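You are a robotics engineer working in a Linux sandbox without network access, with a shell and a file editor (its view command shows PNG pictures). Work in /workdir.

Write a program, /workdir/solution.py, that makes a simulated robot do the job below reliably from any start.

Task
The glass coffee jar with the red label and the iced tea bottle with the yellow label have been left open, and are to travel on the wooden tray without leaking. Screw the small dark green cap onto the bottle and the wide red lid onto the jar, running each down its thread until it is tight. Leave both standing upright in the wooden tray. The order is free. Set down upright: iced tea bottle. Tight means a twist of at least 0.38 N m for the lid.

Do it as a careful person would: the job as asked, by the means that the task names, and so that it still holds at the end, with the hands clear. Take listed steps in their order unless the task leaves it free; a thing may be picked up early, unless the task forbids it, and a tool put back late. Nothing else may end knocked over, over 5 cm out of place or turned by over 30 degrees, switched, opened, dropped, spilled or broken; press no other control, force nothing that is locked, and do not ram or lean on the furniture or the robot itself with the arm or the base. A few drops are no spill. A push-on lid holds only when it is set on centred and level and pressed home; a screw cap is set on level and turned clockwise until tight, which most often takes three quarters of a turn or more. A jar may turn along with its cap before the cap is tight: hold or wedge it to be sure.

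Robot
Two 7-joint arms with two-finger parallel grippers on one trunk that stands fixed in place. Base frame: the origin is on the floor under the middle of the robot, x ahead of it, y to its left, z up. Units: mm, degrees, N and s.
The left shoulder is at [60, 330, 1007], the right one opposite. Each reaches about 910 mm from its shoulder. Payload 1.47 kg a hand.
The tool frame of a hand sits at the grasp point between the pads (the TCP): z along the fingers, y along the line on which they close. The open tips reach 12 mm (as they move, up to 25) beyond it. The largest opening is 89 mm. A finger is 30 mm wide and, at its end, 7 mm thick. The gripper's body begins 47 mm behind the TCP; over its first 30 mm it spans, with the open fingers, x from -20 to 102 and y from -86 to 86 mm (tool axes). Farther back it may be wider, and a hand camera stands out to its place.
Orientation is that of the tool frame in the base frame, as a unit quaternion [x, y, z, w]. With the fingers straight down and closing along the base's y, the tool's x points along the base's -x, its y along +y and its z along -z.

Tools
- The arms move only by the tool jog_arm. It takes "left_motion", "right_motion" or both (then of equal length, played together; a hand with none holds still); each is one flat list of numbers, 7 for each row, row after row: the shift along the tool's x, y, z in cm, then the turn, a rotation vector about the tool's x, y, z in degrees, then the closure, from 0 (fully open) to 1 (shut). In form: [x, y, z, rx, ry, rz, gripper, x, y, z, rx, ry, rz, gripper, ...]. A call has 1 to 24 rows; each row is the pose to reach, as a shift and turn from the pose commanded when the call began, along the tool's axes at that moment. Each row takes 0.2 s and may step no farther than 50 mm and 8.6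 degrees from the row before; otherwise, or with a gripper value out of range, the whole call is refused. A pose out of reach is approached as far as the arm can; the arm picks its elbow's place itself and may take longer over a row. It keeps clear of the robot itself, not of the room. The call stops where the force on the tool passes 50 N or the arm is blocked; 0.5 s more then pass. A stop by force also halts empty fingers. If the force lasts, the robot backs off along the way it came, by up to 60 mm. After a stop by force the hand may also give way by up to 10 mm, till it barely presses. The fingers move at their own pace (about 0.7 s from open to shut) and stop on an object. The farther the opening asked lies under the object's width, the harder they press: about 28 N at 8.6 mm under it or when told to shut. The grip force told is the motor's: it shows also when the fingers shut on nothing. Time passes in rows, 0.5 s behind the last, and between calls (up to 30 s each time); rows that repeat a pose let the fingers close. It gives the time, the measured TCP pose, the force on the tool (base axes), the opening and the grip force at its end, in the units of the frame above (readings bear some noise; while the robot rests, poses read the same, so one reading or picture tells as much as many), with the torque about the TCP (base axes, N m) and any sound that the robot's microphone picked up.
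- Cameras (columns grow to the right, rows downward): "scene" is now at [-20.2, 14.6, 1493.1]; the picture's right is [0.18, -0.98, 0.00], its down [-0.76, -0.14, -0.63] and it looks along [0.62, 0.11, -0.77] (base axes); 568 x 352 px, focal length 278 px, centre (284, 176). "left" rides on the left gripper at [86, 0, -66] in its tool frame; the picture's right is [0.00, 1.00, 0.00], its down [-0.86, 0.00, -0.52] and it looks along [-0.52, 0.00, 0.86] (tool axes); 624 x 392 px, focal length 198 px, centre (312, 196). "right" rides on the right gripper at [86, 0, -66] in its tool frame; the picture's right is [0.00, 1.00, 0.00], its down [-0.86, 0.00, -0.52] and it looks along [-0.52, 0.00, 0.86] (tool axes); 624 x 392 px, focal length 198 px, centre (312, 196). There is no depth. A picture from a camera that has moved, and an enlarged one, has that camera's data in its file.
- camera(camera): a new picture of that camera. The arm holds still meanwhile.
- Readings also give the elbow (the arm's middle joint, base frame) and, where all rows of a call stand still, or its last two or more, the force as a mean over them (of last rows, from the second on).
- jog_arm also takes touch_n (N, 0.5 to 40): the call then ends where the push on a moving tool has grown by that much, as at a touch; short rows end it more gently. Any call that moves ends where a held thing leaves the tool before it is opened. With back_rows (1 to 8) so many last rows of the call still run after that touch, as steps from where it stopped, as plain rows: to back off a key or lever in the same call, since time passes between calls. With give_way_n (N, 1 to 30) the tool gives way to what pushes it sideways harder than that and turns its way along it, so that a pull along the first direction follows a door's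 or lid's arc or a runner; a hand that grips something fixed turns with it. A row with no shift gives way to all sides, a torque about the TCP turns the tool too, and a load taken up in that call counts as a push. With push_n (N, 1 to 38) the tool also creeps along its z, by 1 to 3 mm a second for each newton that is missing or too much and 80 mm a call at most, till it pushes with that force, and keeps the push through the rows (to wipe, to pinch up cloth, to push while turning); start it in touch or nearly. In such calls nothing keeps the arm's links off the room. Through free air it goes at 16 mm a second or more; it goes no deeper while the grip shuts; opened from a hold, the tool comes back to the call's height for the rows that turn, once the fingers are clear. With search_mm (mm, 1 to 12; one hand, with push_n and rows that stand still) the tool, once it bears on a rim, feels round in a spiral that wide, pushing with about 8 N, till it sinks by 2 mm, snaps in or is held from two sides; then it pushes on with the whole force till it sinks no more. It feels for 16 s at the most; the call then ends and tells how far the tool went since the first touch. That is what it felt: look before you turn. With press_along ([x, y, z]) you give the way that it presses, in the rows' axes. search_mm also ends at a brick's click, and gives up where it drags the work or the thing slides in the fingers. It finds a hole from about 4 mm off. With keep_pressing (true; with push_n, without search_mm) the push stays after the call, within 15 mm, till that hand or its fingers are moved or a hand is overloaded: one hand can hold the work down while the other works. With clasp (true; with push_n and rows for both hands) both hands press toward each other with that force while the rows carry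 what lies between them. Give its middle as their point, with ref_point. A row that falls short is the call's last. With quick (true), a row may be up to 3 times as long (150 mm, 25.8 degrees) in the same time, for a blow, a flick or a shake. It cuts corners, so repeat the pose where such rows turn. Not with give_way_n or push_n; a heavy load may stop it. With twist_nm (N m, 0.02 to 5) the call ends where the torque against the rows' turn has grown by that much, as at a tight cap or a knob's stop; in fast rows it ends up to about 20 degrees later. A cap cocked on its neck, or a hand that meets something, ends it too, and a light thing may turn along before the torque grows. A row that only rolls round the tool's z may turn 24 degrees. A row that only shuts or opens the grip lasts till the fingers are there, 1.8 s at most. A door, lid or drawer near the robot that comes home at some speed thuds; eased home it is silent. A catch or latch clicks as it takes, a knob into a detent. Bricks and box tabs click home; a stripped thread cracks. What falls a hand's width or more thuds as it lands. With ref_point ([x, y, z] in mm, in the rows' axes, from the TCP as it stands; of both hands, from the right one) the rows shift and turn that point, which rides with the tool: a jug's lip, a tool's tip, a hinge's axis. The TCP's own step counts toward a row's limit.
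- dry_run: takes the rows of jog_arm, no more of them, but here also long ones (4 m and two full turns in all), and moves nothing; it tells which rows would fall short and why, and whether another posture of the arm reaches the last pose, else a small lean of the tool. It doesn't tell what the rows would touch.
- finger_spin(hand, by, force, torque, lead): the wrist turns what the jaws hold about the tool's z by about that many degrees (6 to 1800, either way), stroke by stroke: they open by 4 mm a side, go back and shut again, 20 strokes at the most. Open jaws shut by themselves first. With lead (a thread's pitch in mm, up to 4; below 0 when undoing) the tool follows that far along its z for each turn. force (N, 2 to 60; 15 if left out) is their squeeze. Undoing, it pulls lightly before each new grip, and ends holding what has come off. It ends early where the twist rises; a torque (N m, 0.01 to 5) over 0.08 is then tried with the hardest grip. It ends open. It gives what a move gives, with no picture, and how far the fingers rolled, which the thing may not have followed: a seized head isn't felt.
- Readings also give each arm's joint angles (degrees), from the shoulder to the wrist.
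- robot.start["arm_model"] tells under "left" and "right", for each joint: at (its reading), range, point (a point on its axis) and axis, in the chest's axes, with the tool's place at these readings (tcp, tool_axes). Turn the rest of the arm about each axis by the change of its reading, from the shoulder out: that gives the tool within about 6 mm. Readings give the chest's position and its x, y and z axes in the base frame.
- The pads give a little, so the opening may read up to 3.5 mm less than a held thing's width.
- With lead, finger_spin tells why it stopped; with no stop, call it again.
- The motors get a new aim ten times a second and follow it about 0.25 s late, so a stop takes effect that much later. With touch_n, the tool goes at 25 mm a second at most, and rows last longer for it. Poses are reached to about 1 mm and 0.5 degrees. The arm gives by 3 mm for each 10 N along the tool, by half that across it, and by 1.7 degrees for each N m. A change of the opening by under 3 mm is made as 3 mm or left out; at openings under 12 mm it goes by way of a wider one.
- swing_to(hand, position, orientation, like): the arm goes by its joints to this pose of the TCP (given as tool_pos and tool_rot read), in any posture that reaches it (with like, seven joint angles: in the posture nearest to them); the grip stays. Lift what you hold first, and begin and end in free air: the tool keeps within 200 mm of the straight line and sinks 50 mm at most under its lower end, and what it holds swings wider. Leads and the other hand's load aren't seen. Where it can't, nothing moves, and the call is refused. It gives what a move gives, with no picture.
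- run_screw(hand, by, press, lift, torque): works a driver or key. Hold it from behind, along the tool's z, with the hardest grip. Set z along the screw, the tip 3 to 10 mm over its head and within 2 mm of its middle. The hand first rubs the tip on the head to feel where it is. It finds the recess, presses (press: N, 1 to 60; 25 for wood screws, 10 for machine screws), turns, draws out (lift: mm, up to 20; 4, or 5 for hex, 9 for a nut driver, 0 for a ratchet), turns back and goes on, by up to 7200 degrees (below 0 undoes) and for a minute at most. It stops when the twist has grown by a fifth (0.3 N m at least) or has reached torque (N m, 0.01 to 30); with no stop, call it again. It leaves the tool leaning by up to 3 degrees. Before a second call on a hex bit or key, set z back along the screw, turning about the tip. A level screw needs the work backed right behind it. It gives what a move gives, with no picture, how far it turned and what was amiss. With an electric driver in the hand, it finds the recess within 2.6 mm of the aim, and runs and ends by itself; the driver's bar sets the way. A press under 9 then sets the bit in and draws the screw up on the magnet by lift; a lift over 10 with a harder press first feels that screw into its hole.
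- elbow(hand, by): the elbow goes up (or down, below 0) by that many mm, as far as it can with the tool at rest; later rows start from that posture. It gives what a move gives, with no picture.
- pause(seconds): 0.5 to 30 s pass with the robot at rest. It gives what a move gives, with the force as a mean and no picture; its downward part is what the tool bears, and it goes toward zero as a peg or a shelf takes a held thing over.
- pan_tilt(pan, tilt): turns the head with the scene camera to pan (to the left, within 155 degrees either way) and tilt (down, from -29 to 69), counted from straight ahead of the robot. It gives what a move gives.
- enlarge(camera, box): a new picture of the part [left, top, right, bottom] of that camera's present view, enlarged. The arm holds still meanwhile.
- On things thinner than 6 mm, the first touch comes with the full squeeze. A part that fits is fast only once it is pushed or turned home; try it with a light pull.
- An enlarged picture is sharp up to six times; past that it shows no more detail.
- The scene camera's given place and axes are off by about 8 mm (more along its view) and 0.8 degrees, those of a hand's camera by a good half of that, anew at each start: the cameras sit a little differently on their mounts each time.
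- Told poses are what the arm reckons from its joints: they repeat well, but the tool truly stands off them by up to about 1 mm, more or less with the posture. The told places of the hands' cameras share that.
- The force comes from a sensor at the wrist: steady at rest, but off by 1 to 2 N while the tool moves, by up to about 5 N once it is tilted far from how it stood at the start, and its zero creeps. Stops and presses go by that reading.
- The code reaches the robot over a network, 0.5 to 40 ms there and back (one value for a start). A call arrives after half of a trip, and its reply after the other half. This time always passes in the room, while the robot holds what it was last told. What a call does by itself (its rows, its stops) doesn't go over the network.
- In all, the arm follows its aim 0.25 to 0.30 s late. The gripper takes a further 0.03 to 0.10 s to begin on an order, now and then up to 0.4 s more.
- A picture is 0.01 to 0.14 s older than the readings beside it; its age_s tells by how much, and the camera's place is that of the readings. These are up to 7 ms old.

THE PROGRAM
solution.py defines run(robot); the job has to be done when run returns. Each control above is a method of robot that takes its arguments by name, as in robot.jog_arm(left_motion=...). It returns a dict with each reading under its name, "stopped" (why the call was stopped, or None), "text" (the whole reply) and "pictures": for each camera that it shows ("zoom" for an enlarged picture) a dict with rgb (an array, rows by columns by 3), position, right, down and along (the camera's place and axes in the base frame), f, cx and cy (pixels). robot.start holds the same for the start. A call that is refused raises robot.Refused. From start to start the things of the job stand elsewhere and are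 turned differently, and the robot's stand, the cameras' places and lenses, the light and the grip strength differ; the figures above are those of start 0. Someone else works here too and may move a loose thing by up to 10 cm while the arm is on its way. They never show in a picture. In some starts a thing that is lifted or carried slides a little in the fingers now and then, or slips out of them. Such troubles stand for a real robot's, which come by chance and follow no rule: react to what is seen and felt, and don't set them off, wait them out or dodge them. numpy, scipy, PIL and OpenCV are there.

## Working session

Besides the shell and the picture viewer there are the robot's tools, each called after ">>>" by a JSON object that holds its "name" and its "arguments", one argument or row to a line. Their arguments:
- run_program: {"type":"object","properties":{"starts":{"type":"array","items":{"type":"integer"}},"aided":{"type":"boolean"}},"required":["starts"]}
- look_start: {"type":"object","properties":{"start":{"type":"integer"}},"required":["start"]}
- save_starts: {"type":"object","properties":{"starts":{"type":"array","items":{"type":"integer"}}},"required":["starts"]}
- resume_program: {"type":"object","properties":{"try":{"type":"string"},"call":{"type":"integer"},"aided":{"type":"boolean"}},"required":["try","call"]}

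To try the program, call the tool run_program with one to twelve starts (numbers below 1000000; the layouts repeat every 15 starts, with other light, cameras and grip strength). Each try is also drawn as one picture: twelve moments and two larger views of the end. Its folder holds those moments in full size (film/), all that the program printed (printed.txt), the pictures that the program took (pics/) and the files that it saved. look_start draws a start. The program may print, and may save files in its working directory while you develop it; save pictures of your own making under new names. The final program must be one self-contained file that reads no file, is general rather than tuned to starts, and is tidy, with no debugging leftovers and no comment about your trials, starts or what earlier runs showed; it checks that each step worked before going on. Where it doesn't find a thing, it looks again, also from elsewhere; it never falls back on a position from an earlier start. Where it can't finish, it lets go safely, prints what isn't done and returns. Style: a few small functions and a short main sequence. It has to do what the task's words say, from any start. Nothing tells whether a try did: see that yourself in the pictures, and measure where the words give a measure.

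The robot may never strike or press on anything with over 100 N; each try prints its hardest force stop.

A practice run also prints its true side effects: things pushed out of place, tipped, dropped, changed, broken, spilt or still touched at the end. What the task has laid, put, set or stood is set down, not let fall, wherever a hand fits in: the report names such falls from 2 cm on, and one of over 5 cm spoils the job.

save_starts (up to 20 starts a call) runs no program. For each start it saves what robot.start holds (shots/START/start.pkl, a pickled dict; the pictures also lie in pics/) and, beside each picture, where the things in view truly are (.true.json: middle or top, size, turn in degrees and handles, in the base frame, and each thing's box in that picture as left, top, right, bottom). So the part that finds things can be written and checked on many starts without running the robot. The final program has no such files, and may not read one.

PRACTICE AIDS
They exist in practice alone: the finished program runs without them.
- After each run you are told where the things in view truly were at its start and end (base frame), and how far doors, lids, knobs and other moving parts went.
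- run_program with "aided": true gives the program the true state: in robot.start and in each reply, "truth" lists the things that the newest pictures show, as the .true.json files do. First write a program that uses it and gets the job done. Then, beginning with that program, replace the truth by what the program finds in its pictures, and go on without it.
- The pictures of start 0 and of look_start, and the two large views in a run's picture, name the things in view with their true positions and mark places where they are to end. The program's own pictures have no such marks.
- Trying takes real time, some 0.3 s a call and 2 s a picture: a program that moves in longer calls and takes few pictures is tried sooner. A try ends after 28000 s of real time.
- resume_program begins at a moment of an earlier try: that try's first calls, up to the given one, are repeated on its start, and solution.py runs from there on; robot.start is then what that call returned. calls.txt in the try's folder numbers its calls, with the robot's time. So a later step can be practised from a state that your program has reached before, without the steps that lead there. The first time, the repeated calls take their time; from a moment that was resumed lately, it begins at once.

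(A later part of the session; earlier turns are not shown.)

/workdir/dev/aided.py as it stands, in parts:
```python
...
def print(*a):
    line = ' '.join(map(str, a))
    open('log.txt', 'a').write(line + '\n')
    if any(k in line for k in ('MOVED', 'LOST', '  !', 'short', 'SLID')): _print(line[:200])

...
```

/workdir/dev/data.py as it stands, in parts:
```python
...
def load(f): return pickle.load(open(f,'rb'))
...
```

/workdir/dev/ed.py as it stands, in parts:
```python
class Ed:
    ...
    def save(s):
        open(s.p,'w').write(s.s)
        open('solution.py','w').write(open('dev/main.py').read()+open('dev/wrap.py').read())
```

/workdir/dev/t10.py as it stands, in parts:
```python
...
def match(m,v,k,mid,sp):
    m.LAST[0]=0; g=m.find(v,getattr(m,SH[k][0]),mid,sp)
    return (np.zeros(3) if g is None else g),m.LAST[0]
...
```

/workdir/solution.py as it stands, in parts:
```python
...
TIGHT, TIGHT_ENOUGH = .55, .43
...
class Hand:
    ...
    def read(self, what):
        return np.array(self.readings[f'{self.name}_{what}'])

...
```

```bash
cd /workdir; awk '/>> run_down/{p=1} />> clear_up/{p=0} p' runs/017_start112/log.txt | grep -E "twist_nm|jog . 3  |>>" | cut -c1-150
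```

```text
>> run_down
#59 t=93.3 jog r 20 {'push_n': 5, 'twist_nm': 0.15} [ 432.5  -85.1 1119.9] F [0.3 1.  5.3] T 0.03 gap 40.4 27.3  
#66 t=107.2 jog r 20 {'push_n': 5, 'twist_nm': 0.15} [ 433.2  -85.  1119. ] F [-1.  -1.1  3.4] T 0.04 gap 40.0 27.7  
#72 t=120.0 jog r 20 {'push_n': 5, 'twist_nm': 0.15} [ 433.   -85.1 1118.3] F [ 0.1 -1.3  4.7] T 0.05 gap 40.4 27.7  
#77 t=128.3 jog r 20 {'push_n': 5, 'twist_nm': 0.15} [ 432.8  -84.9 1118.4] F [ 0.2  0.  -0.3] T -0.1 gap 40.0 28.2  STOP
>> tighten
#81 t=132.9 jog r 3  [ 432.6  -85.3 1118.4] F [ 0.2 -0.4 -0.3] T 0.19 gap 40.4 27.8  
#82 t=134.0 jog r 3  [ 432.5  -85.2 1118.4] F [-0.2 -0.9 -0.3] T 0.19 gap 40.4 27.5  
#83 t=135.2 jog r 3  [ 432.5  -85.3 1118.4] F [ 0.1 -0.7 -0.4] T 0.22 gap 40.4 28.1  
#84 t=136.3 jog r 3  [ 432.5  -85.3 1118.4] F [ 0.  -0.5 -0.5] T 0.24 gap 40.4 27.4  
#85 t=137.5 jog r 3  [ 432.4  -85.2 1118.3] F [ 0.1 -0.8 -0.5] T 0.27 gap 40.4 28.1  
#86 t=138.7 jog r 3  [ 432.7  -85.2 1118.4] F [-1.  -0.8 -0.3] T 0.27 gap 40.4 28.0  
#87 t=139.8 jog r 3  [ 432.6  -85.2 1118.3] F [-0.8 -0.4 -0.3] T 0.29 gap 40.4 27.0  
#88 t=141.0 jog r 3  [ 432.5  -85.2 1118.3] F [-0.6 -0.6 -0.5] T 0.3 gap 40.4 28.0  
#89 t=142.1 jog r 3  [ 432.4  -85.2 1118.3] F [ 0.2 -0.7 -0.3] T 0.34 gap 40.4 27.4  
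#90 t=143.3 jog r 3  [ 432.8  -85.1 1118.3] F [-1.1 -1.1 -0.2] T 0.37 gap 40.4 27.8  
#91 t=144.5 jog r 3  [ 432.6  -85.1 1118.3] F [-1.  -1.1 -0.2] T 0.36 gap 40.4 27.5  
#92 t=145.6 jog r 3  [ 432.4  -85.1 1118.2] F [-0.6 -0.9 -0.3] T 0.37 gap 40.4 27.9  
#93 t=146.8 jog r 3  [ 432.4  -85.2 1118.2] F [-0.1 -0.9 -0.4] T 0.35 gap 40.4 27.7  
#94 t=147.9 jog r 3  [ 432.7  -85.1 1118.2] F [-1.5 -1.3 -0.4] T 0.49 gap 40.4 27.5  
#95 t=149.1 jog r 3  [ 432.5  -85.1 1118.2] F [-1.2 -1.6 -0.2] T 0.9 gap 40.4 28.3  
>> run_down
#174 t=275.1 jog l 20 {'push_n': 5, 'twist_nm': 0.15} [ 431.   145.1 1065.4] F [-1.8  0.5  5.1] T 0.06 gap 64.8 27.7  
#179 t=286.5 jog l 20 {'push_n': 5, 'twist_nm': 0.15} [ 430.7  145.1 1064.8] F [ 3.  -1.4  4.8] T 0.05 gap 64.8 28.2  
#184 t=300.3 jog l 20 {'push_n': 5, 'twist_nm': 0.15} [ 431.2  145.3 1064.1] F [-0.5 -0.3  5.4] T 0.05 gap 65.2 28.1  
#191 t=309.9 jog l 20 {'push_n': 5, 'twist_nm': 0.15} [ 430.5  145.7 1064.2] F [ 0.1 -1.1  0.7] T -0.19 gap 65.6 27.8  STOP
>> tighten
#197 t=316.2 jog l 3  [ 430.3  145.6 1063.7] F [0.3 0.3 3. ] T 0.22 gap 65.6 27.9  
#198 t=317.4 jog l 3  [ 430.2  145.6 1063.7] F [ 2.9 -0.1  2.3] T 0.21 gap 65.6 27.4  
#199 t=318.6 jog l 3  [ 430.4  145.6 1063.7] F [0.6 0.2 2.1] T 0.26 gap 65.6 27.6  
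#200 t=319.7 jog l 3  [ 430.6  145.6 1063.7] F [0.7 0.  2.5] T 0.31 gap 65.6 27.9  
#201 t=320.9 jog l 3  [ 430.3  145.6 1063.6] F [2.3 0.  2.1] T 0.25 gap 65.6 28.0  
#202 t=322.0 jog l 3  [ 430.7  145.6 1063.5] F [0.3 0.6 3. ] T 0.3 gap 65.6 28.4  
#203 t=323.2 jog l 3  [ 430.5  145.7 1063.5] F [ 3.5 -0.5  2.1] T 0.44 gap 65.6 28.0  
#204 t=324.4 jog l 3  [ 430.7  145.6 1063.5] F [0.3 0.2 2.6] T 0.47 gap 65.6 27.8  
#205 t=325.5 jog l 3  [ 430.7  145.6 1063.4] F [0.8 0.1 2.7] T 0.5 gap 65.6 27.8  
#206 t=326.7 jog l 3  [ 430.5  145.7 1063.4] F [2.8 0.  2.5] T 0.55 gap 65.6 27.5  
```

```bash
cd /workdir; wc runs/0{04,05,06,07,08,09,10,11}*/printed.txt; tail -70 runs/011_start1/printed.txt | cut -c1-170
```

```text
    7   155   994 runs/004_start0/printed.txt
    9   171  1123 runs/005_start1/printed.txt
   17   707  4485 runs/006_start1/printed.txt
   43   794  4565 runs/007_start1/printed.txt
   40   665  3661 runs/008_start1/printed.txt
   33   525  3309 runs/009_start1/printed.txt
   53  1088  5737 runs/010_start1/printed.txt
   38   394  2228 runs/011_start1/printed.txt
  240  4499 26102 total
[-11.3 -39.8  -3.1 114.5  10.1  78.3 -23.9]
[  9.1 -42.3 -13.  115.3  -2.4  76.7 -12.4]
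 pick [ 440. -220.  907.] 6.14433878028348 46.90467991783606
   held lift [-0.7  0.4 19.6] tilt 1 gap 40.2
   held up [ 0.2 -0.5 20. ] tilt 0 gap 40.2
 hold [ 520. -113. 1001.] -8.92146932071168 58.604667589777975
   q [  43.1   10.5   28.1  133.6 -115.7   77.1  144.5] [ 115.2  244.  1287. ]
   gap 63.3 [  37.6   19.4   22.7  121.2 -125.8   70.   143. ]
   held over [-0.2 -0.4 19.7] tilt 0 gap 40.2
   held near [-0.  -0.7 19.7] tilt 1 gap 40.2
   seat -0.10000000000002274
   turn 80 -1.0 0.04
   turn 80 -1.7 0.02
   turn 80 -2.7 0.04
   turn 11 -2.8 -0.19
   tight [0.16, 0.25, 0.27, 0.33, 0.34, 0.34, 0.48, 0.76] -157.0
 carry gap 39.9 [ 16.8 -23.4   8.1 137.6   8.5  21.   -6.6]
    clift [   5.2    2.1 -101.6] 0 39.9 [ 0.2 -0.1 -4.6] [ 15.5 -25.    8.1 125.3   7.   34.5  -4.8]
    over [   6.1    1.7 -101.5] 1 39.9 [ 0.  -0.1 -4.2] [ 9.9  7.4  5.6 92.3 -1.2 35.1  0.7]
    stopped in row 8 (right hand): the force on the tool changed by as much as was asked; the commanded pose now lies on the row's line, as far along as the tool got [ 0.
 pick [539. 220. 913.] -52.93345005343447 47.65645324716917
   held lift [ 0.5 -0.5  8.8] tilt 1 gap 65.5
   held up [ 0.1 -0.5 10. ] tilt 1 gap 65.5
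 hold [502.  78. 981.] 7.7093899573614735 226.0517731676481
   q [  39.     5.    33.4  140.4 -113.    77.3  146.6] [  96.  -264.  1295.1]
   gap 79.1 [  33.    14.1   27.   129.  -124.9   71.3  145.3]
   held over [ 1.  -0.2  9.8] tilt 0 gap 65.5
   held near [ 0.4 -0.5  9.9] tilt 1 gap 65.5
   seat 0.10000000000005116
   turn 80 -0.7 0.05
   turn 80 -1.7 0.06
   turn 80 -1.9 0.05
   turn 22 -2.5 -0.23
   tight [0.23, 0.33, 0.39, 0.45, 0.57] -115.0
 carry gap 64.8 [ 34.9 -20.7  -5.6 143.5  -5.9  12.1   4.1]
    clift [  4.6  -2.  -75.9] 0 64.8 [ 0.  -0.2 -4.9] [ 36.9 -24.6  -6.5 132.2  -6.6  27.3   5.1]
    over [  3.9  -1.9 -76. ] 0 64.8 [ 0.   0.  -4.5] [36.  18.5 -8.8 85.4  5.  31.5 -2.8]
    stopped in row 8 (left hand): the force on the tool changed by as much as was asked; the commanded pose now lies on the row's line, as far along as the tool got [-0.1
```

```bash
cd /workdir; cat runs/010_start1/printed.txt | cut -c1-130 | tail -42
```

```text
 31.1 None [502.0, 78.6, 996.1] q [31, 14, 28, 130, -128, 70, 146] F [1.1, 0.0, 0.1] T [0.0, 0.01, 0.03] gap 88.9 0.1 []
 31.9 None [501.9, 77.4, 996.9] q [31, 14, 28, 130, -128, 70, 147] F [0.8, -0.1, 0.0] T [0.0, -0.02, 0.03] gap 88.9 0.0 []
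shut 33.8 None [501.8, 77.6, 996.8] q [31, 14, 28, 130, -128, 70, 147] F [0.7, -0.3, 0.5] T [-0.05, 0.13, 0.05] gap 79.1 27.8 []
      [('coff', [502.0, 78.0, 982.0], -115.0, 0), ('lid', [480.0, 250.0, 1190.0], 80.0, 0)]
 35.5 None [502.5, 78.4, 1199.8] q [30, 15, 0, 59, 0, 106, 80] F [0.4, 0.8, 0.3] T [-0.11, 0.07, 0.0] gap 64.8 28.0 []
 36.8 None [502.1, 77.8, 1094.5] q [30, 6, 0, 88, 0, 85, 80] F [0.2, 0.2, -0.3] T [-0.03, 0.02, 0.0] gap 64.8 28.0 []
 37.5 None [502.3, 77.7, 1094.8] q [30, 6, 0, 88, 0, 85, 80] F [0.2, 0.2, -0.1] T [-0.03, 0.03, 0.0] gap 64.8 27.4 []
      [('coff', [502.0, 78.0, 982.0], -115.0, 0), ('lid', [502.0, 78.0, 1084.0], 80.0, 0)]
touch 40.4 stopped in row 11 (left hand): the force on the tool changed by as much as was asked; the commanded pose now lies on th
      [('coff', [502.0, 78.0, 982.0], -115.0, 0), ('lid', [502.0, 78.0, 1057.0], 80.0, 0)]
turn0 None [502.3, 78.3, 1066.4] 0.2 F [-1.8, -0.4, 4.8] T [0.22, -0.18, 0.03] H 0.01 64.8 []
      [('coff', [502.0, 78.0, 982.0], -115.0, 0), ('lid', [502.0, 79.0, 1056.0], 0.0, 0)]
shut None [502.4, 78.4, 1067.1] 79.6 F [-0.8, 0.5, 2.4] T [-0.01, 0.01, 0.01] H 0.01 64.4 []
turn1 None [502.5, 77.4, 1066.4] -0.1 F [0.1, -0.4, 5.0] T [-0.03, 0.07, 0.03] H 0.02 64.4 []
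      [('coff', [502.0, 78.0, 982.0], -115.0, 0), ('lid', [502.0, 78.0, 1055.0], -80.0, 0)]
shut None [501.9, 78.2, 1066.5] 79.7 F [0.8, 0.4, 0.2] T [-0.02, 0.36, -0.02] H 0.07 64.4 []
turn2 None [502.2, 77.7, 1065.7] 0.7 F [-0.7, 0.7, 4.8] T [0.33, 0.09, 0.06] H -0.09 64.8 []
      [('coff', [502.0, 78.0, 982.0], -116.0, 0), ('lid', [502.0, 78.0, 1054.0], -160.0, 0)]
shut None [502.4, 78.2, 1065.8] 79.9 F [0.2, 0.6, 0.1] T [0.0, 0.07, -0.01] H 0.06 64.8 []
turn3 stopped in row 7 (left hand): the torque grew by the amount asked; the commanded pose is now the measured one [502.4, 78.1, 
      [('coff', [502.0, 78.0, 982.0], -115.0, 0), ('lid', [502.0, 78.0, 1054.0], 179.0, 0)]
shut None [502.5, 77.8, 1065.7] 79.8 F [0.4, 0.8, 2.2] T [-0.04, -0.02, -0.02] H 0.04 64.8 []
more None [502.5, 77.9, 1065.7] 78.3 F [0.2, 0.3, 0.8] T [-0.03, 0.09, 0.24] H -0.24 64.8 []
more None [502.5, 77.8, 1065.7] 76.2 F [1.1, -0.8, 0.0] T [0.01, 0.1, 0.26] H -0.26 64.8 []
more None [502.4, 77.8, 1065.6] 74.4 F [-0.4, 0.0, 0.2] T [-0.06, -0.12, 0.3] H -0.25 64.8 []
more None [502.5, 77.7, 1065.6] 72.7 F [0.8, -0.8, 0.3] T [0.04, 0.06, 0.34] H -0.33 64.8 []
more None [502.5, 77.7, 1065.5] 70.8 F [-0.1, -0.2, 0.9] T [0.04, 0.13, 0.42] H -0.4 64.8 []
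more None [502.5, 77.7, 1065.5] 68.8 F [-0.5, 0.1, 0.6] T [0.02, 0.0, 0.47] H -0.45 64.8 []
more None [502.5, 77.7, 1065.5] 66.8 F [-0.2, 0.0, 0.4] T [-0.05, -0.09, 0.47] H -0.41 64.8 []
more None [502.5, 77.6, 1065.4] 64.9 F [-0.1, -0.5, 0.3] T [0.0, -0.07, 0.54] H -0.5 64.8 []
more None [502.5, 77.6, 1065.4] 63.1 F [-0.3, -0.5, 0.2] T [-0.01, -0.11, 0.57] H -0.53 64.8 []
more None [502.5, 77.6, 1065.3] 61.0 F [-0.3, -0.2, 0.2] T [-0.08, -0.02, 0.62] H -0.57 64.8 []
more None [502.5, 77.5, 1065.3] 59.2 F [-0.1, -0.3, 0.2] T [-0.02, 0.01, 0.69] H -0.64 64.8 []
more None [502.6, 77.5, 1065.3] 57.3 F [0.3, -0.7, 0.3] T [-0.03, 0.05, 0.66] H -0.66 64.8 []
more None [502.6, 77.6, 1065.2] 55.2 F [0.2, -1.4, 0.5] T [-0.05, 0.07, 0.68] H -0.66 64.8 []
more None [502.5, 77.6, 1065.2] 53.1 F [-0.8, -0.4, 0.5] T [0.0, 0.02, 0.63] H -0.53 64.8 []
more None [502.5, 77.6, 1065.2] 51.1 F [-2.2, -1.1, 0.5] T [-0.03, 0.05, 0.53] H -0.49 64.8 []
more None [502.3, 77.3, 1065.2] 48.8 F [-2.3, -0.9, 0.3] T [-0.08, -0.03, 0.43] H -0.4 64.8 []
more None [502.6, 77.8, 1065.5] 46.5 F [-0.7, -0.6, 0.4] T [-0.06, 0.0, 0.4] H -0.35 64.8 []
more None [502.5, 77.6, 1065.4] 45.6 F [-0.5, -1.1, 0.6] T [-0.1, 0.0, 0.8] H -0.79 64.8 []
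more None [502.1, 77.7, 1065.4] 43.8 F [-0.7, -2.9, 0.1] T [-0.08, -0.04, 1.06] H -1.03 64.8 []
      [('coff', [501.0, 77.0, 982.0], -128.0, 0), ('lid', [501.0, 78.0, 1054.0], 143.0, 0)]
```

```bash
cd /workdir; cat dev/ed.py; python - <<'E'
import sys; sys.path.insert(0,'dev')
from ed import Ed
e=Ed()
e("TIGHT, TIGHT_ENOUGH = .55, .43\n","TIGHT = .43                          # the twist asked for, with a margin for the sensor\n")
e("""    home: float            # and when it is run down
""","""    home: float            # and when it is run down
    twist: float           # to which it is tightened
""")
e("home=191.5, top","home=191.5, twist=.47, top")
e("home=141., top","home=141., twist=.6, top")
e("step=1.5):","step=1.):")
e("while twist < TIGHT and","while twist < job.twist and")
e("if twist > TIGHT_ENOUGH:","if twist > TIGHT:")
e.save()
E
python -c "import ast;ast.parse(open('/workdir/solution.py').read())"
```

```text
class Ed:
    def __init__(s,p='dev/main.py'): s.p=p; s.s=open(p).read()
    def __call__(s,a,b):
        assert s.s.count(a)==1,(s.s.count(a),a)
        s.s=s.s.replace(a,b)
    def between(s,a,b,new):
        i=s.s.index(a); j=s.s.index(b,i); s.s=s.s[:i]+new+s.s[j:]
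    def save(s):
        open(s.p,'w').write(s.s)
        open('solution.py','w').write(open('dev/main.py').read()+open('dev/wrap.py').read())
```

>>> {"name": "run_program", "arguments": {
  "starts": [121,122,123,124,125,126,127,128,129,130,131,132]
}}

```text
start 121: the program ran to its end; ended at 1515 s after 878 calls; force stops 0; side effects: none; picture: runs/018_start121/film.png
truly, at the start (base frame, mm): iced tea bottle middle [520.0, -113.0, 1001.0], turned -158.0 degrees; coffee jar middle [502.0, 78.0, 981.0], turned -115.0 degrees; tray top [827.0, -73.0, 909.0], turned 6.0 degrees; lid middle [440.0, -220.0, 907.0], turned -90.0 degrees
truly, at the end (base frame, mm): iced tea bottle middle [712.0, -149.0, 1010.0], turned -168.0 degrees; coffee jar middle [695.0, -24.0, 990.0], turned -120.0 degrees; tray top [827.0, -73.0, 909.0], turned 6.0 degrees; lid middle [712.0, -149.0, 1108.0], turned 1.0 degrees; sponge middle [650.0, 360.0, 916.0]
truly, parts that move: spray bottle trigger turns from 0 (shut) to 20 (open) degrees: -0 at the start, -0 to -0 on the way, -0 at the end
coffee jar: the coffee jar did not come along
the coffee jar is not where it was; trying again
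the coffee jar is not where it was; trying again
coffee jar: the coffee jar is not where it was
the coffee jar is not where it was; trying again
the coffee jar is not where it was; trying again
coffee jar: the coffee jar is not where it was
the coffee jar is not where it was; trying again
the coffee jar is not where it was; trying again
coffee jar: the coffee jar is not where it was
the coffee jar is not where it was; trying again
the coffee jar is not where it was; trying again
coffee jar: the coffee jar is not where it was
the coffee jar is not where it was; trying again
the coffee jar is not where it was; trying again
coffee jar: the coffee jar is not where it was
the coffee jar is not where it was; trying again
the coffee jar is not where it was; trying again
coffee jar: the coffee jar is not where it was
the coffee jar is not where it was; trying again
the coffee jar is not where it was; trying again
coffee jar: the coffee jar is not where it was
the coffee jar is not where it was; trying again
the right arm fell short; trying again
coffee jar: the coffee jar is not where it was
the coffee jar is not where it was; trying again
the coffee jar is not where it was; trying again
coffee jar: the coffee jar is not where it was
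the coffee jar is not where it was; trying again
the coffee jar is not where it was; trying again
coffee jar: the coffee jar is not where it was
the coffee jar is not where it was; trying again
the coffee jar is not where it was; trying again
coffee jar: the coffee jar is not where it was
the coffee jar is not where it was; trying again
iced tea bottle: tight, in the tray
coffee jar: tight, in the tray

start 122: the program ran to its end; ended at 396 s after 265 calls; force stops 0; side effects: none; picture: runs/018_start122/film.png
truly, at the start (base frame, mm): iced tea bottle middle [407.0, -137.0, 1001.0], turned -142.0 degrees; coffee jar middle [393.0, 90.0, 981.0], turned 41.0 degrees; tray top [754.0, -10.0, 909.0], turned 112.0 degrees; lid middle [440.0, -220.0, 907.0], turned -90.0 degrees; lid middle [408.0, 220.0, 913.0], turned -90.0 degrees
truly, at the end (base frame, mm): iced tea bottle middle [754.0, -151.0, 1010.0], turned -159.0 degrees; coffee jar middle [648.0, 83.0, 990.0], turned 53.0 degrees; tray top [754.0, -10.0, 909.0], turned 112.0 degrees; sponge middle [650.0, 360.0, 916.0]; spray bottle trigger middle [800.0, 395.0, 1125.0], turned to -0.0 degrees (shut 0.0, open 20.0); lid middle [648.0, 83.0, 1063.0], turned 35.0 degrees; lid middle [754.0, -151.0, 1108.0], turned 77.0 degrees
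truly, parts that move: spray bottle trigger turns from 0 (shut) to 20 (open) degrees: -0 at the start, -0 to -0 on the way, -0 at the end
iced tea bottle: tight, in the tray
coffee jar: tight, in the tray

start 123: the program ran to its end; ended at 410 s after 273 calls; force stops 0; side effects: none; picture: runs/018_start123/film.png
truly, at the start (base frame, mm): iced tea bottle middle [431.0, -19.0, 1001.0], turned 23.0 degrees; coffee jar middle [572.0, 181.0, 981.0], turned 102.0 degrees; tray top [787.0, 50.0, 909.0], turned -90.0 degrees; lid middle [390.0, -170.0, 907.0], turned -90.0 degrees
truly, at the end (base frame, mm): iced tea bottle middle [723.0, -86.0, 1010.0], turned 2.0 degrees; coffee jar middle [724.0, 180.0, 990.0], turned 105.0 degrees; tray top [787.0, 50.0, 909.0], turned -90.0 degrees; sponge middle [600.0, 410.0, 916.0]; lid middle [724.0, 180.0, 1063.0], turned -40.0 degrees
truly, parts that move: spray bottle trigger turns from 0 (shut) to 20 (open) degrees: -0 at the start, -0 to -0 on the way, -0 at the end
iced tea bottle: tight, in the tray
coffee jar: tight, in the tray

start 124: the program ran to its end; ended at 412 s after 277 calls; force stops 0; side effects: none; picture: runs/018_start124/film.png
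truly, at the start (base frame, mm): iced tea bottle middle [463.0, -23.0, 1001.0], turned -148.0 degrees; coffee jar middle [549.0, 164.0, 981.0], turned -111.0 degrees; tray top [806.0, 38.0, 909.0], turned -93.0 degrees; lid middle [452.0, 220.0, 913.0], turned -90.0 degrees; lid middle [490.0, -220.0, 907.0], turned -90.0 degrees
truly, at the end (base frame, mm): iced tea bottle middle [738.0, -89.0, 1010.0], turned -166.0 degrees; coffee jar middle [743.0, 171.0, 990.0], turned -108.0 degrees; tray top [806.0, 38.0, 909.0], turned -93.0 degrees; lid middle [743.0, 171.0, 1063.0], turned -74.0 degrees
truly, parts that move: spray bottle trigger turns from 0 (shut) to 20 (open) degrees: -0 at the start, -0 to -0 on the way, -0 at the end
iced tea bottle: tight, in the tray
coffee jar: tight, in the tray

start 125: the program ran to its end; ended at 405 s after 276 calls; force stops 0; side effects: none; picture: runs/018_start125/film.png
truly, at the start (base frame, mm): iced tea bottle middle [557.0, -110.0, 1001.0], turned -147.0 degrees; coffee jar middle [529.0, 20.0, 981.0], turned -174.0 degrees; tray top [817.0, -90.0, 909.0], turned -91.0 degrees; lid middle [543.0, 170.0, 913.0], turned -90.0 degrees; lid middle [440.0, -270.0, 907.0], turned -90.0 degrees
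truly, at the end (base frame, mm): iced tea bottle middle [756.0, -219.0, 1010.0], turned -164.0 degrees; coffee jar middle [749.0, 47.0, 990.0], turned -164.0 degrees; tray top [817.0, -90.0, 909.0], turned -91.0 degrees; lid middle [756.0, -219.0, 1108.0], turned 15.0 degrees; sponge middle [650.0, 310.0, 916.0]
truly, parts that move: spray bottle trigger turns from 0 (shut) to 20 (open) degrees: -0 at the start, -0 to -0 on the way, -0 at the end
iced tea bottle: tight, in the tray
coffee jar: tight, in the tray

start 126: the program ran to its end; ended at 421 s after 283 calls; force stops 0; side effects: none; picture: runs/018_start126/film.png
truly, at the start (base frame, mm): iced tea bottle middle [528.0, -80.0, 1001.0], turned 95.0 degrees; coffee jar middle [541.0, 41.0, 981.0], turned -170.0 degrees; tray top [798.0, 0.0, 909.0], turned -90.0 degrees; lid middle [440.0, -220.0, 907.0], turned -90.0 degrees; lid middle [478.0, 220.0, 913.0], turned -90.0 degrees
truly, at the end (base frame, mm): iced tea bottle middle [736.0, -136.0, 1010.0], turned 80.0 degrees; coffee jar middle [736.0, 134.0, 990.0], turned -152.0 degrees; tray top [798.0, 0.0, 909.0], turned -90.0 degrees; sponge middle [650.0, 360.0, 916.0]; lid middle [736.0, -136.0, 1108.0], turned 24.0 degrees
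truly, parts that move: spray bottle trigger turns from 0 (shut) to 20 (open) degrees: -0 at the start, -0 to -0 on the way, -0 at the end
iced tea bottle: tight, in the tray
coffee jar: tight, in the tray

start 127: the program ran to its end; ended at 2221 s after 1027 calls; force stops 0; side effects: none; picture: runs/018_start127/film.png
truly, at the start (base frame, mm): iced tea bottle middle [433.0, -85.0, 1001.0], turned 45.0 degrees; coffee jar middle [431.0, 145.0, 981.0], turned -3.0 degrees; tray top [793.0, -4.0, 909.0], turned 180.0 degrees; lid middle [440.0, -220.0, 907.0], turned -90.0 degrees; lid middle [440.0, 266.0, 913.0], turned -90.0 degrees
truly, at the end (base frame, mm): iced tea bottle middle [659.0, -62.0, 1010.0], turned 34.0 degrees; coffee jar middle [429.0, 144.0, 981.0], turned 2.0 degrees; tray top [793.0, -4.0, 909.0], turned 180.0 degrees; lid middle [404.0, 327.0, 913.0], turned -78.0 degrees; sponge middle [650.0, 360.0, 916.0]; lid middle [659.0, -62.0, 1108.0], turned -21.0 degrees
truly, parts that move: spray bottle trigger turns from 0 (shut) to 20 (open) degrees: -0 at the start, -0 to -0 on the way, -0 at the end
coffee jar: left arm: stopped in row 7 (left hand): the held thing left the tool; the commanded pose is now the measured one
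coffee jar: the red lid does not seat
coffee jar: the red lid does not seat
left arm: stopped in row 23 (left hand): the held thing left the tool; the commanded pose is now the measured one; trying again
coffee jar: the red lid does not seat
coffee jar: left arm: stopped in row 5 (left hand): the held thing left the tool; the commanded pose is now the measured one
coffee jar: the red lid is not on the coffee jar
left arm: stopped in row 11 (left hand): the held thing left the tool; the commanded pose is now the measured one; trying again
coffee jar: the red lid does not seat
left arm: stopped in row 8 (left hand): the held thing left the tool; the commanded pose is now the measured one; trying again
coffee jar: the red lid does not seat
coffee jar: the red lid does not seat
coffee jar: the red lid does not seat
coffee jar: the red lid does not seat
coffee jar: the red lid does not seat
coffee jar: the red lid does not seat
coffee jar: the red lid does not seat
coffee jar: the red lid does not seat
coffee jar: the red lid does not seat
iced tea bottle: tight, in the tray
coffee jar: NOT closed tight, NOT in the tray

start 128: the program ran to its end; ended at 420 s after 270 calls; force stops 0; side effects: none; picture: runs/018_start128/film.png
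truly, at the start (base frame, mm): iced tea bottle middle [528.0, -81.0, 1001.0], turned -159.0 degrees; coffee jar middle [440.0, 151.0, 981.0], turned -140.0 degrees; tray top [760.0, 41.0, 909.0], turned -90.0 degrees; lid middle [440.0, 261.0, 913.0], turned -90.0 degrees; lid middle [440.0, -220.0, 907.0], turned -90.0 degrees
truly, at the end (base frame, mm): iced tea bottle middle [695.0, -86.0, 1010.0], turned -167.0 degrees; coffee jar middle [693.0, 171.0, 990.0], turned -133.0 degrees; tray top [760.0, 41.0, 909.0], turned -90.0 degrees; lid middle [693.0, 171.0, 1063.0], turned -14.0 degrees; sponge middle [650.0, 360.0, 916.0]; lid middle [695.0, -86.0, 1108.0], turned 9.0 degrees
truly, parts that move: spray bottle trigger turns from 0 (shut) to 20 (open) degrees: -0 at the start, -0 to -0 on the way, -0 at the end
iced tea bottle: tight, in the tray
coffee jar: tight, in the tray

start 129: the program ran to its end; ended at 1514 s after 820 calls; force stops 0; side effects: none; picture: runs/018_start129/film.png
truly, at the start (base frame, mm): iced tea bottle middle [370.0, -149.0, 1001.0], turned 47.0 degrees; coffee jar middle [443.0, -20.0, 981.0], turned 115.0 degrees; tray top [760.0, -92.0, 909.0], turned -90.0 degrees; lid middle [440.0, -270.0, 907.0], turned -90.0 degrees; lid middle [440.0, 128.0, 913.0], turned -90.0 degrees
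truly, at the end (base frame, mm): iced tea bottle middle [698.0, -221.0, 1010.0], turned 26.0 degrees; coffee jar middle [701.0, 46.0, 990.0], turned 126.0 degrees; tray top [760.0, -92.0, 909.0], turned -90.0 degrees; lid middle [698.0, -221.0, 1108.0], turned 7.0 degrees; sponge middle [650.0, 310.0, 916.0]
truly, parts that move: spray bottle trigger turns from 0 (shut) to 20 (open) degrees: -0 at the start, -0 to -0 on the way, -0 at the end
coffee jar: left arm: stopped in row 5 (left hand): the held thing left the tool; the commanded pose is now the measured one
coffee jar: the red lid does not seat
coffee jar: the red lid does not seat
coffee jar: left arm: stopped in row 5 (left hand): the held thing left the tool; the commanded pose is now the measured one
coffee jar: the red lid does not seat
coffee jar: left arm: stopped in row 9 (left hand): the held thing left the tool; the commanded pose is now the measured one
coffee jar: the red lid is not on the coffee jar
coffee jar: left arm: stopped in row 10 (left hand): the held thing left the tool; the commanded pose is now the measured one
coffee jar: the red lid is not on the coffee jar
coffee jar: the red lid does not seat
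coffee jar: left arm: stopped in row 4 (left hand): the held thing left the tool; the commanded pose is now the measured one
coffee jar: the red lid is not on the coffee jar
coffee jar: left arm: stopped in row 3 (left hand): the held thing left the tool; the commanded pose is now the measured one
left arm: stopped in row 6 (left hand): the held thing left the tool; the commanded pose is now the measured one; trying again
coffee jar: the red lid does not seat
iced tea bottle: tight, in the tray
coffee jar: tight, NOT in the tray

start 130: the program ran to its end; ended at 407 s after 275 calls; force stops 0; side effects: none; picture: runs/018_start130/film.png
truly, at the start (base frame, mm): iced tea bottle middle [479.0, -190.0, 1001.0], turned -16.0 degrees; coffee jar middle [463.0, 72.0, 981.0], turned -157.0 degrees; tray top [806.0, -114.0, 909.0], turned 19.0 degrees; lid middle [390.0, -270.0, 907.0], turned -90.0 degrees; lid middle [452.0, 170.0, 913.0], turned -90.0 degrees
truly, at the end (base frame, mm): iced tea bottle middle [699.0, -214.0, 1010.0], turned -25.0 degrees; coffee jar middle [661.0, -95.0, 990.0], turned -160.0 degrees; tray top [806.0, -114.0, 909.0], turned 18.0 degrees; lid middle [699.0, -214.0, 1108.0], turned 134.0 degrees; sponge middle [600.0, 310.0, 916.0]; lid middle [661.0, -95.0, 1063.0], turned -43.0 degrees
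truly, parts that move: spray bottle trigger turns from 0 (shut) to 20 (open) degrees: -0 at the start, -0 to -0 on the way, -0 at the end
iced tea bottle: tight, in the tray
coffee jar: tight, in the tray

start 131: the program ran to its end; ended at 422 s after 280 calls; force stops 0; side effects: none; picture: runs/018_start131/film.png
truly, at the start (base frame, mm): iced tea bottle middle [414.0, -124.0, 1001.0], turned 57.0 degrees; coffee jar middle [384.0, 34.0, 981.0], turned -19.0 degrees; tray top [736.0, -43.0, 909.0], turned -83.0 degrees; lid middle [454.0, 170.0, 913.0], turned -90.0 degrees; lid middle [390.0, -270.0, 907.0], turned -90.0 degrees
truly, at the end (base frame, mm): iced tea bottle middle [690.0, -174.0, 1010.0], turned 39.0 degrees; coffee jar middle [651.0, 79.0, 990.0], turned -2.0 degrees; tray top [736.0, -43.0, 909.0], turned -83.0 degrees; lid middle [690.0, -174.0, 1108.0], turned 0.0 degrees; sponge middle [600.0, 310.0, 916.0]; lid middle [651.0, 79.0, 1063.0], turned 71.0 degrees
truly, parts that move: spray bottle trigger turns from 0 (shut) to 20 (open) degrees: -0 at the start, -0 to -0 on the way, -0 at the end
iced tea bottle: tight, in the tray
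coffee jar: tight, in the tray

start 132: the program ran to its end; ended at 421 s after 282 calls; force stops 0; side effects: none; picture: runs/018_start132/film.png
truly, at the start (base frame, mm): iced tea bottle middle [408.0, -42.0, 1001.0], turned -116.0 degrees; coffee jar middle [525.0, 193.0, 981.0], turned -3.0 degrees; tray top [743.0, 92.0, 909.0], turned -92.0 degrees; lid middle [397.0, 270.0, 913.0], turned -90.0 degrees; lid middle [440.0, -170.0, 907.0], turned -90.0 degrees
truly, at the end (base frame, mm): iced tea bottle middle [679.0, -40.0, 1010.0], turned -132.0 degrees; coffee jar middle [675.0, 224.0, 990.0], turned 2.0 degrees; tray top [743.0, 92.0, 909.0], turned -92.0 degrees; lid middle [675.0, 224.0, 1063.0], turned 49.0 degrees; spray bottle trigger middle [789.0, 445.0, 1125.0], turned to -0.0 degrees (shut 0.0, open 20.0); sponge middle [650.0, 410.0, 916.0]
truly, parts that move: spray bottle trigger turns from 0 (shut) to 20 (open) degrees: -0 at the start, -0 to -0 on the way, -0 at the end
iced tea bottle: tight, in the tray
coffee jar: tight, in the tray
```

```bash
cd /workdir; ls runs/018_start127 | grep pick_cap | head -8; ls runs/018_start129 | grep pick_cap | head -8; cat dev/mont.py; n=$(grep -n "take_vessel Trouble" runs/018_start121/log.txt | head -1 | cut -d: -f1); sed -n "$((n-12)),$((n+32))p" runs/018_start121/log.txt | cut -c1-170
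```

```text
d005_pick_cap.pkl
d006_pick_cap.pkl
d025_pick_cap.pkl
d026_pick_cap.pkl
d029_pick_cap.pkl
d030_pick_cap.pkl
d039_pick_cap.pkl
d040_pick_cap.pkl
d005_pick_cap.pkl
d006_pick_cap.pkl
d025_pick_cap.pkl
d026_pick_cap.pkl
d029_pick_cap.pkl
d030_pick_cap.pkl
d039_pick_cap.pkl
d040_pick_cap.pkl
import sys,pickle,numpy as np
from PIL import Image
out,cols=sys.argv[1],int(sys.argv[2]); sc=float(sys.argv[3])
ims=[]
for f in sys.argv[4:]:
    im=Image.fromarray(pickle.load(open(f,'rb'))['pic']['rgb']) if f.endswith('.pkl') else Image.open(f).convert('RGB')
    ims.append(im.resize((int(im.width*sc),int(im.height*sc)),Image.LANCZOS))
w=max(i.width for i in ims);h=max(i.height for i in ims)
M=Image.new('RGB',(w*cols,h*((len(ims)+cols-1)//cols)))
for i,im in enumerate(ims): M.paste(im,((i%cols)*w,(i//cols)*h))
M.save(out)
   FIND green cap [ 739.4 -155.2 1096. ] q=0.47  
>> take_vessel
#236 t=362.1 jog l 1  [ 400.5  380.3 1248.3] F [-0.1  0.3 -0.1] T -0.02 gap 88.8 0.0  
#237 t=364.3 jog l 8  [ 456.5  107.6 1168.3] F [0.  0.8 0.1] T -0.09 gap 88.8 0.0  
#238 picture d036 left take_vessel
   FIND red lid [ 500.3   80.1 1041. ] q=0.48  shift [-3.9 -1.8  0. ]
#239 t=365.4 jog l 2  [ 453.1  107.  1107.3] F [ 0.1  0.6 -0.3] T -0.07 gap 88.8 0.1  
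#240 picture d037 left take_vessel
   FIND red lid [ 500.4   79.9 1041. ] q=0.52  shift [ 0.1 -0.1  0. ]
#241 t=369.0 jog l 8 {'touch_n': 6} [ 497.    81.9 1058.4] F [-0.1  0.5 -0.2] T -0.05 gap 88.8 0.1  
#242 t=370.7 jog l 1  [ 496.9   81.9 1058.4] F [-0.1  0.4  0. ] T -0.07 gap 65.7 28.1  
#243 t=372.2 jog l 1  [ 496.5   81.8 1077. ] F [-1.1 -0.7  2.8] T -0.02 gap 65.7 27.8  
!! take_vessel Trouble('the coffee jar did not come along')
!! carry Trouble('the coffee jar did not come along')
>> clear_up
#244 t=373.5 jog l 3  [ 497.8   81.8 1186.7] F [ 0.1  0.5 -5.2] T -0.06 gap 65.7 27.8  
>> put_back
#245 t=374.3 jog l 1  [ 497.    81.6 1185.9] F [-0.1  0.6 -5.3] T -0.05 gap 65.7 27.3  
#246 t=379.4 jog l 23 {'touch_n': 3} [ 496.9   81.8 1116.5] F [ 0.1  0.5 -5.3] T -0.06 gap 65.7 27.6  
#247 t=383.1 jog l 23 {'touch_n': 3} [ 497.3   81.6 1077.2] F [ 0.4  0.6 -3. ] T -0.04 gap 65.7 27.8  STOP
#248 t=384.2 jog l 10 {'touch_n': 3} [ 497.5   81.5 1077.2] F [ 0.1  0.7 -2.2] T -0.05 gap 65.7 27.6  STOP
#249 t=385.4 jog l 1  [ 497.4   81.4 1077.2] F [ 0.1  0.5 -0.3] T -0.06 gap 88.8 0.1  
#250 t=386.1 jog l 1  [ 497.4   81.4 1077.1] F [ 0.1  0.5 -0.2] T -0.05 gap 88.8 0.0  
#251 t=387.3 jog l 3  [ 497.9   81.8 1189.7] F [ 0.3  0.4 -0.4] T -0.06 gap 88.8 0.1  
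#252 t=390.2 jog l 8  [ 399.6  379.1 1250.6] F [0.2 0.4 0.1] T -0.04 gap 88.8 0.1  
>> hold_vessel
#253 picture d038 scene survey
   FIND green cap [ 738.1 -154.5 1096. ] q=0.48  
   FIND coffee jar [516.2  83.7 900. ] q=0.48  
#254 picture d039 scene obstacles
   FIND green cap [ 738.1 -153.9 1096. ] q=0.48  
#255 t=391.6 jog r 1  [ 400.4 -379.6 1250. ] F [-0.2 -0.8  0.2] T 0.03 gap 88.8 0.1  
#256 t=395.2 swi r 0 {'hand': 'right'} [ 479.4 -100.1 1250. ] F [-0.4 -0.7  0.6] T 0.05 gap 88.8 0.0  
#257 t=397.6 jog r 5  [ 418.3   70.1 1170.2] F [ 0.2 -1.2  0.5] T 0.15 gap 88.8 0.1  
#258 picture d040 right hold_vessel
   FIND coffee jar [505.8  80.6 900. ] q=0.29  shift [-10.4  -3.1   0. ]
#259 t=400.0 jog r 4  [ 406.5   69.3 1170. ] F [-0.2 -1.1  0.8] T 0.13 gap 88.8 0.0  
#260 t=407.4 jog r 18 {'touch_n': 6} [405.6  68.7 997.8] F [ 0.2 -0.6  0.8] T 0.07 gap 88.8 0.1  
#261 picture d041 right hold_vessel
   FIND coffee jar [502.6  79.  900. ] q=0.30  shift [-3.2 -1.6  0. ]
#262 t=410.3 jog r 5 {'touch_n': 6} [448.8  71.1 998.2] F [-0.2 -0.9  0.6] T 0.09 gap 88.8 0.2  
#263 picture d042 right hold_vessel
   FIND coffee jar [538.8  99.1 900. ] q=0.23  shift [36.1 20.1  0. ]
!! hold_vessel Trouble('the coffee jar is not where it was')
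>> hold_vessel
```

```bash
cd /workdir; python dev/mont.py v.png 3 0.8 runs/018_start127/d026_pick_cap.pkl runs/018_start127/d029_pick_cap.pkl runs/018_start127/d030_pick_cap.pkl runs/018_start129/d026_pick_cap.pkl runs/018_start129/d029_pick_cap.pkl runs/018_start129/d030_pick_cap.pkl runs/018_start121/d040* runs/018_start121/d041* runs/018_start121/d042*
```

```text
(no output)
```

View /workdir/v.png

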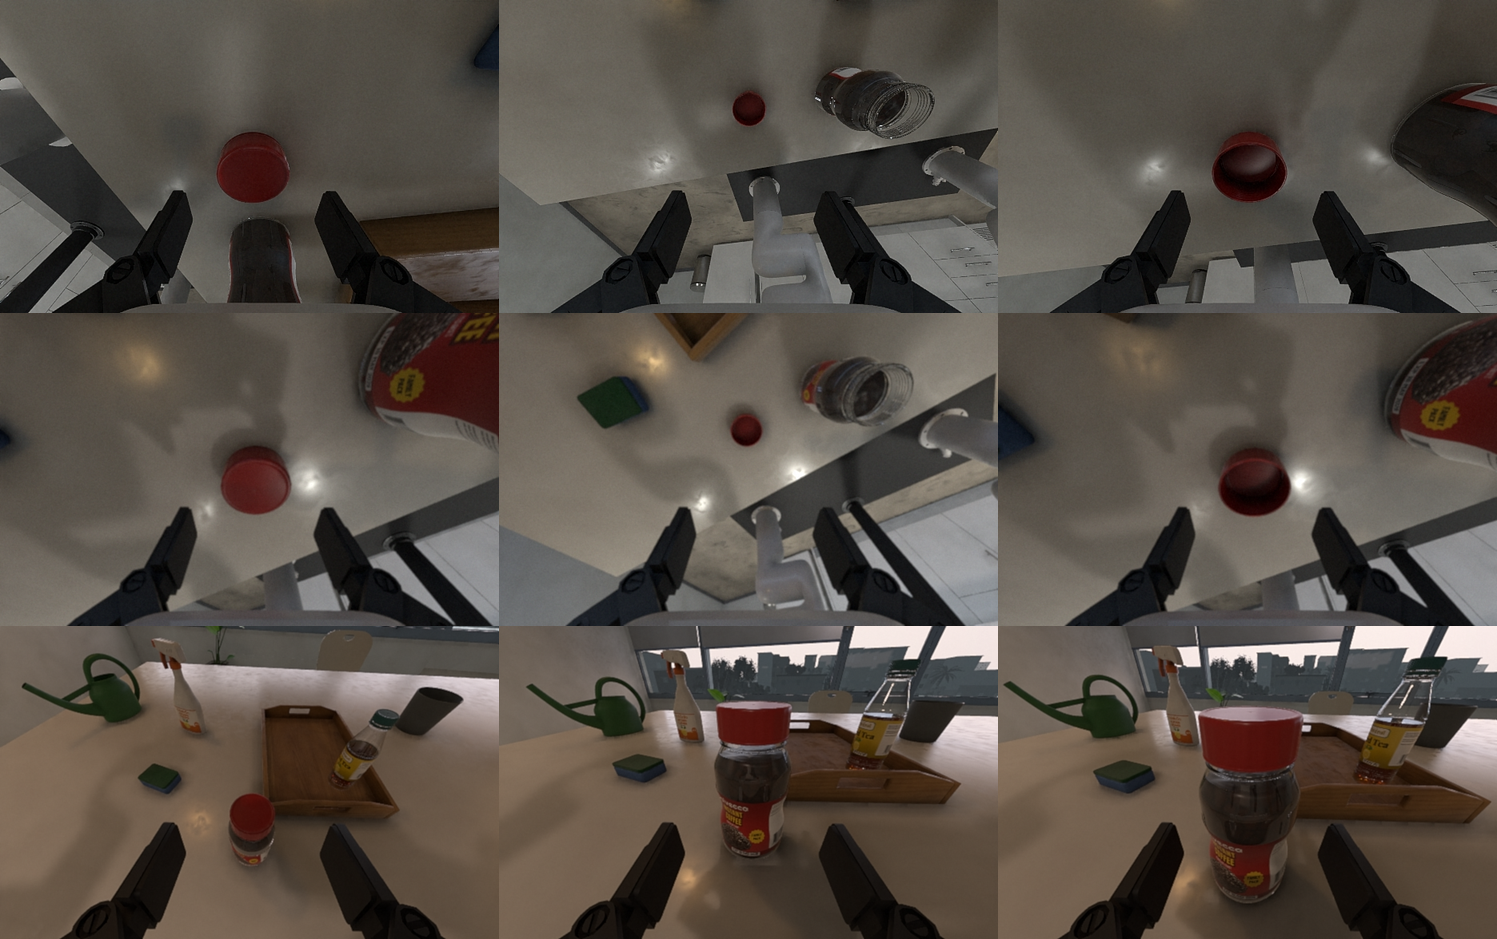

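```bash
cd /workdir; cat > dev/slips.py <<'E'
import sys,glob,re,os
for r in sorted(sum((glob.glob(f'/workdir/runs/{p}*') for p in sys.argv[1:]),[])):
    if not os.path.exists(r+'/log.txt'): continue
    L=open(r+'/log.txt').read().split('\n'); out=[]; sec=None; prev=None; t0=None; slip=False
    for i,l in enumerate(L):
        if l.startswith('>>'): sec=l.split()[1]
        m=re.match(r'#(\d+) t=([\d.]+) jog (.) (\d+) .*?\[ *([-\d.]+) +([-\d.]+) +([-\d.]+) *\] F .* gap ([\d.]+) ([\d.]+)',l)
        if m:
            cur=m
            if 'left the tool' in L[i+1]:
                row=re.search(r'row (\d+)',L[i+1]); slip=True
                out.append(f'OUT {sec} {m[3]} t={m[2]} row {row and row[1]}/{m[4]} z={float(m[7])-900:.0f}')
        if 'FIND' in l and 'bring_cap' in L[i-1] and 'shift' in l:
            s=[float(v) for v in re.search(r'shift \[(.*)\]',l)[1].split()]
            if max(map(abs,s))>2.5: out.append(f'slid {l.split()[1]} {s}'); slip=True
            else: out.append('ok-'+l.split()[1][0])
    if slip: print(os.path.basename(r),'; '.join(out))
E
python dev/slips.py 015 016 017 018
```

```text
015_start101 OUT pick_cap r t=560.2 row 1/5 z=351
015_start102 OUT bring_over l t=357.8 row 3/3 z=241; OUT set_down l t=363.7 row 3/4 z=350
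017_start114 ok-g; OUT pick_cap l t=216.0 row 7/7 z=300; slid red [0.3, 0.6, 6.4]
018_start121 ok-g; ok-r; slid red [-0.3, 0.8, -11.5]
018_start126 slid green [0.1, 0.8, -6.3]; ok-r
018_start127 ok-g; OUT pick_cap l t=231.2 row 7/13 z=285; ok-r; ok-r; ok-r; OUT put_back l t=665.2 row 23/23 z=217; OUT bring_cap l t=726.0 row 5/9 z=284; ok-r; OUT put_back l t=928.3 row 11/22 z=112; ok-r; OUT put_back l t=1065.1 row 8/23 z=258; ok-r; ok-r; ok-r; ok-r; ok-r; ok-r; ok-r; ok-r
018_start129 slid green [-0.1, -0.3, -6.1]; OUT pick_cap l t=233.9 row 5/7 z=288; ok-r; ok-r; OUT pick_cap l t=556.1 row 5/7 z=290; ok-r; OUT bring_cap l t=753.0 row 9/11 z=277; OUT bring_cap l t=866.3 row 10/11 z=275; ok-r; OUT bring_cap l t=1134.9 row 4/11 z=291; OUT pick_cap l t=1213.6 row 3/3 z=299; ok-r; OUT put_back l t=1328.6 row 6/6 z=349; ok-r
018_start131 slid green [0.1, -0.7, -6.0]; ok-r
```

```bash
cd /workdir; python - <<'E'
import pickle,glob
from PIL import Image
fs=['runs/018_start122/d012_bring_cap.pkl','runs/018_start126/d012_bring_cap.pkl','runs/018_start129/d012_bring_cap.pkl','runs/018_start131/d012_bring_cap.pkl',
 sorted(glob.glob('runs/018_start122/*bring_cap*'))[1],'runs/017_start114/d036_bring_cap.pkl',sorted(glob.glob('runs/018_start127/*bring_cap*'))[1],sorted(glob.glob('runs/018_start121/*bring_cap*'))[2]]
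M=Image.new('RGB',(1440,660))
for i,f in enumerate(fs):
    im=Image.fromarray(pickle.load(open(f,'rb'))['pic']['rgb']).crop((192,160,432,380)).resize((360,330),Image.LANCZOS)
    M.paste(im,((i%4)*360,(i//4)*330))
M.save('v.png')
E
for s in 126 129 131; do grep -A12 ">> pick_cap" runs/018_start$s/log.txt >/dev/null; awk '/>> pick_cap/{p=1} />> seat_cap/{exit} p' runs/018_start$s/log.txt | grep " jog r " | tail -6 | cut -c1-120; echo; done
```

```text
#29 t=46.3 jog r 1  [ 439.5 -218.7  926.5] F [ 0.   0.3 -0.1] T 0.0 gap 40.3 27.8  
#30 t=48.2 jog r 7  [ 439.6 -218.8 1170.4] F [ 0.1  0.1 -0.5] T 0.0 gap 40.3 27.5  
#31 t=49.8 jog r 5  [ 420.9 -399.3 1201.1] F [ 0.1  0.3 -0.1] T 0.0 gap 40.3 27.5  
#53 t=84.0 jog r 9  [ 527.7  -80.7 1171.3] F [ 0.3  0.1 -0.1] T 0.0 gap 40.3 27.7  
#55 t=87.0 jog r 1  [ 528.1  -80.4 1144.1] F [0.1 0.2 0.2] T 0.01 gap 40.3 28.2  
#56 t=87.8 jog r 1  [ 527.   -80.6 1144.1] F [ 0.1  0.1 -0.2] T 0.01 gap 40.3 28.1  

#25 t=41.5 jog r 4  [ 421.1 -399.9 1199.8] F [0.1 0.6 0. ] T 0.0 gap 40.4 20.6  
#47 t=75.2 jog r 7  [ 370.9 -148.9 1170.2] F [ 0.5  0.  -0.3] T -0.01 gap 40.4 20.9  
#49 t=77.2 jog r 1  [ 371.1 -149.5 1143.5] F [0.5 0.  0.2] T 0.0 gap 40.4 21.1  
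#50 t=78.0 jog r 1  [ 371.  -148.5 1143.3] F [ 0.3  0.1 -0.1] T 0.0 gap 40.4 21.1  
#51 t=78.7 jog r 1  [ 370.9 -149.9 1144.3] F [ 0.2 -0.2 -0.3] T 0.0 gap 40.4 20.9  
#52 t=79.5 jog r 1  [ 370.9 -148.6 1144.3] F [-0.1 -0.1 -0.4] T -0.01 gap 40.4 20.7  

#27 t=41.9 jog r 4  [ 420.4 -399.8 1200.2] F [-0.1  0.2  0.1] T 0.0 gap 40.1 23.1  
#46 t=72.8 jog r 7  [ 414.5 -122.7 1170.7] F [0.  0.2 0. ] T -0.01 gap 40.5 22.4  
#48 t=74.8 jog r 1  [ 413.6 -124.4 1143.5] F [-0.2  0.6  0.2] T 0.01 gap 40.5 23.0  
#49 t=75.6 jog r 1  [ 413.1 -122.6 1143.7] F [-0.1  0.3  0. ] T 0.0 gap 40.5 23.0  
#50 t=76.3 jog r 1  [ 414.5 -122.6 1143.8] F [-0.1  0.2  0. ] T 0.0 gap 40.5 22.6  
#51 t=77.1 jog r 1  [ 413.7 -122.8 1143.6] F [0.  0.1 0. ] T -0.01 gap 40.5 22.9  
```

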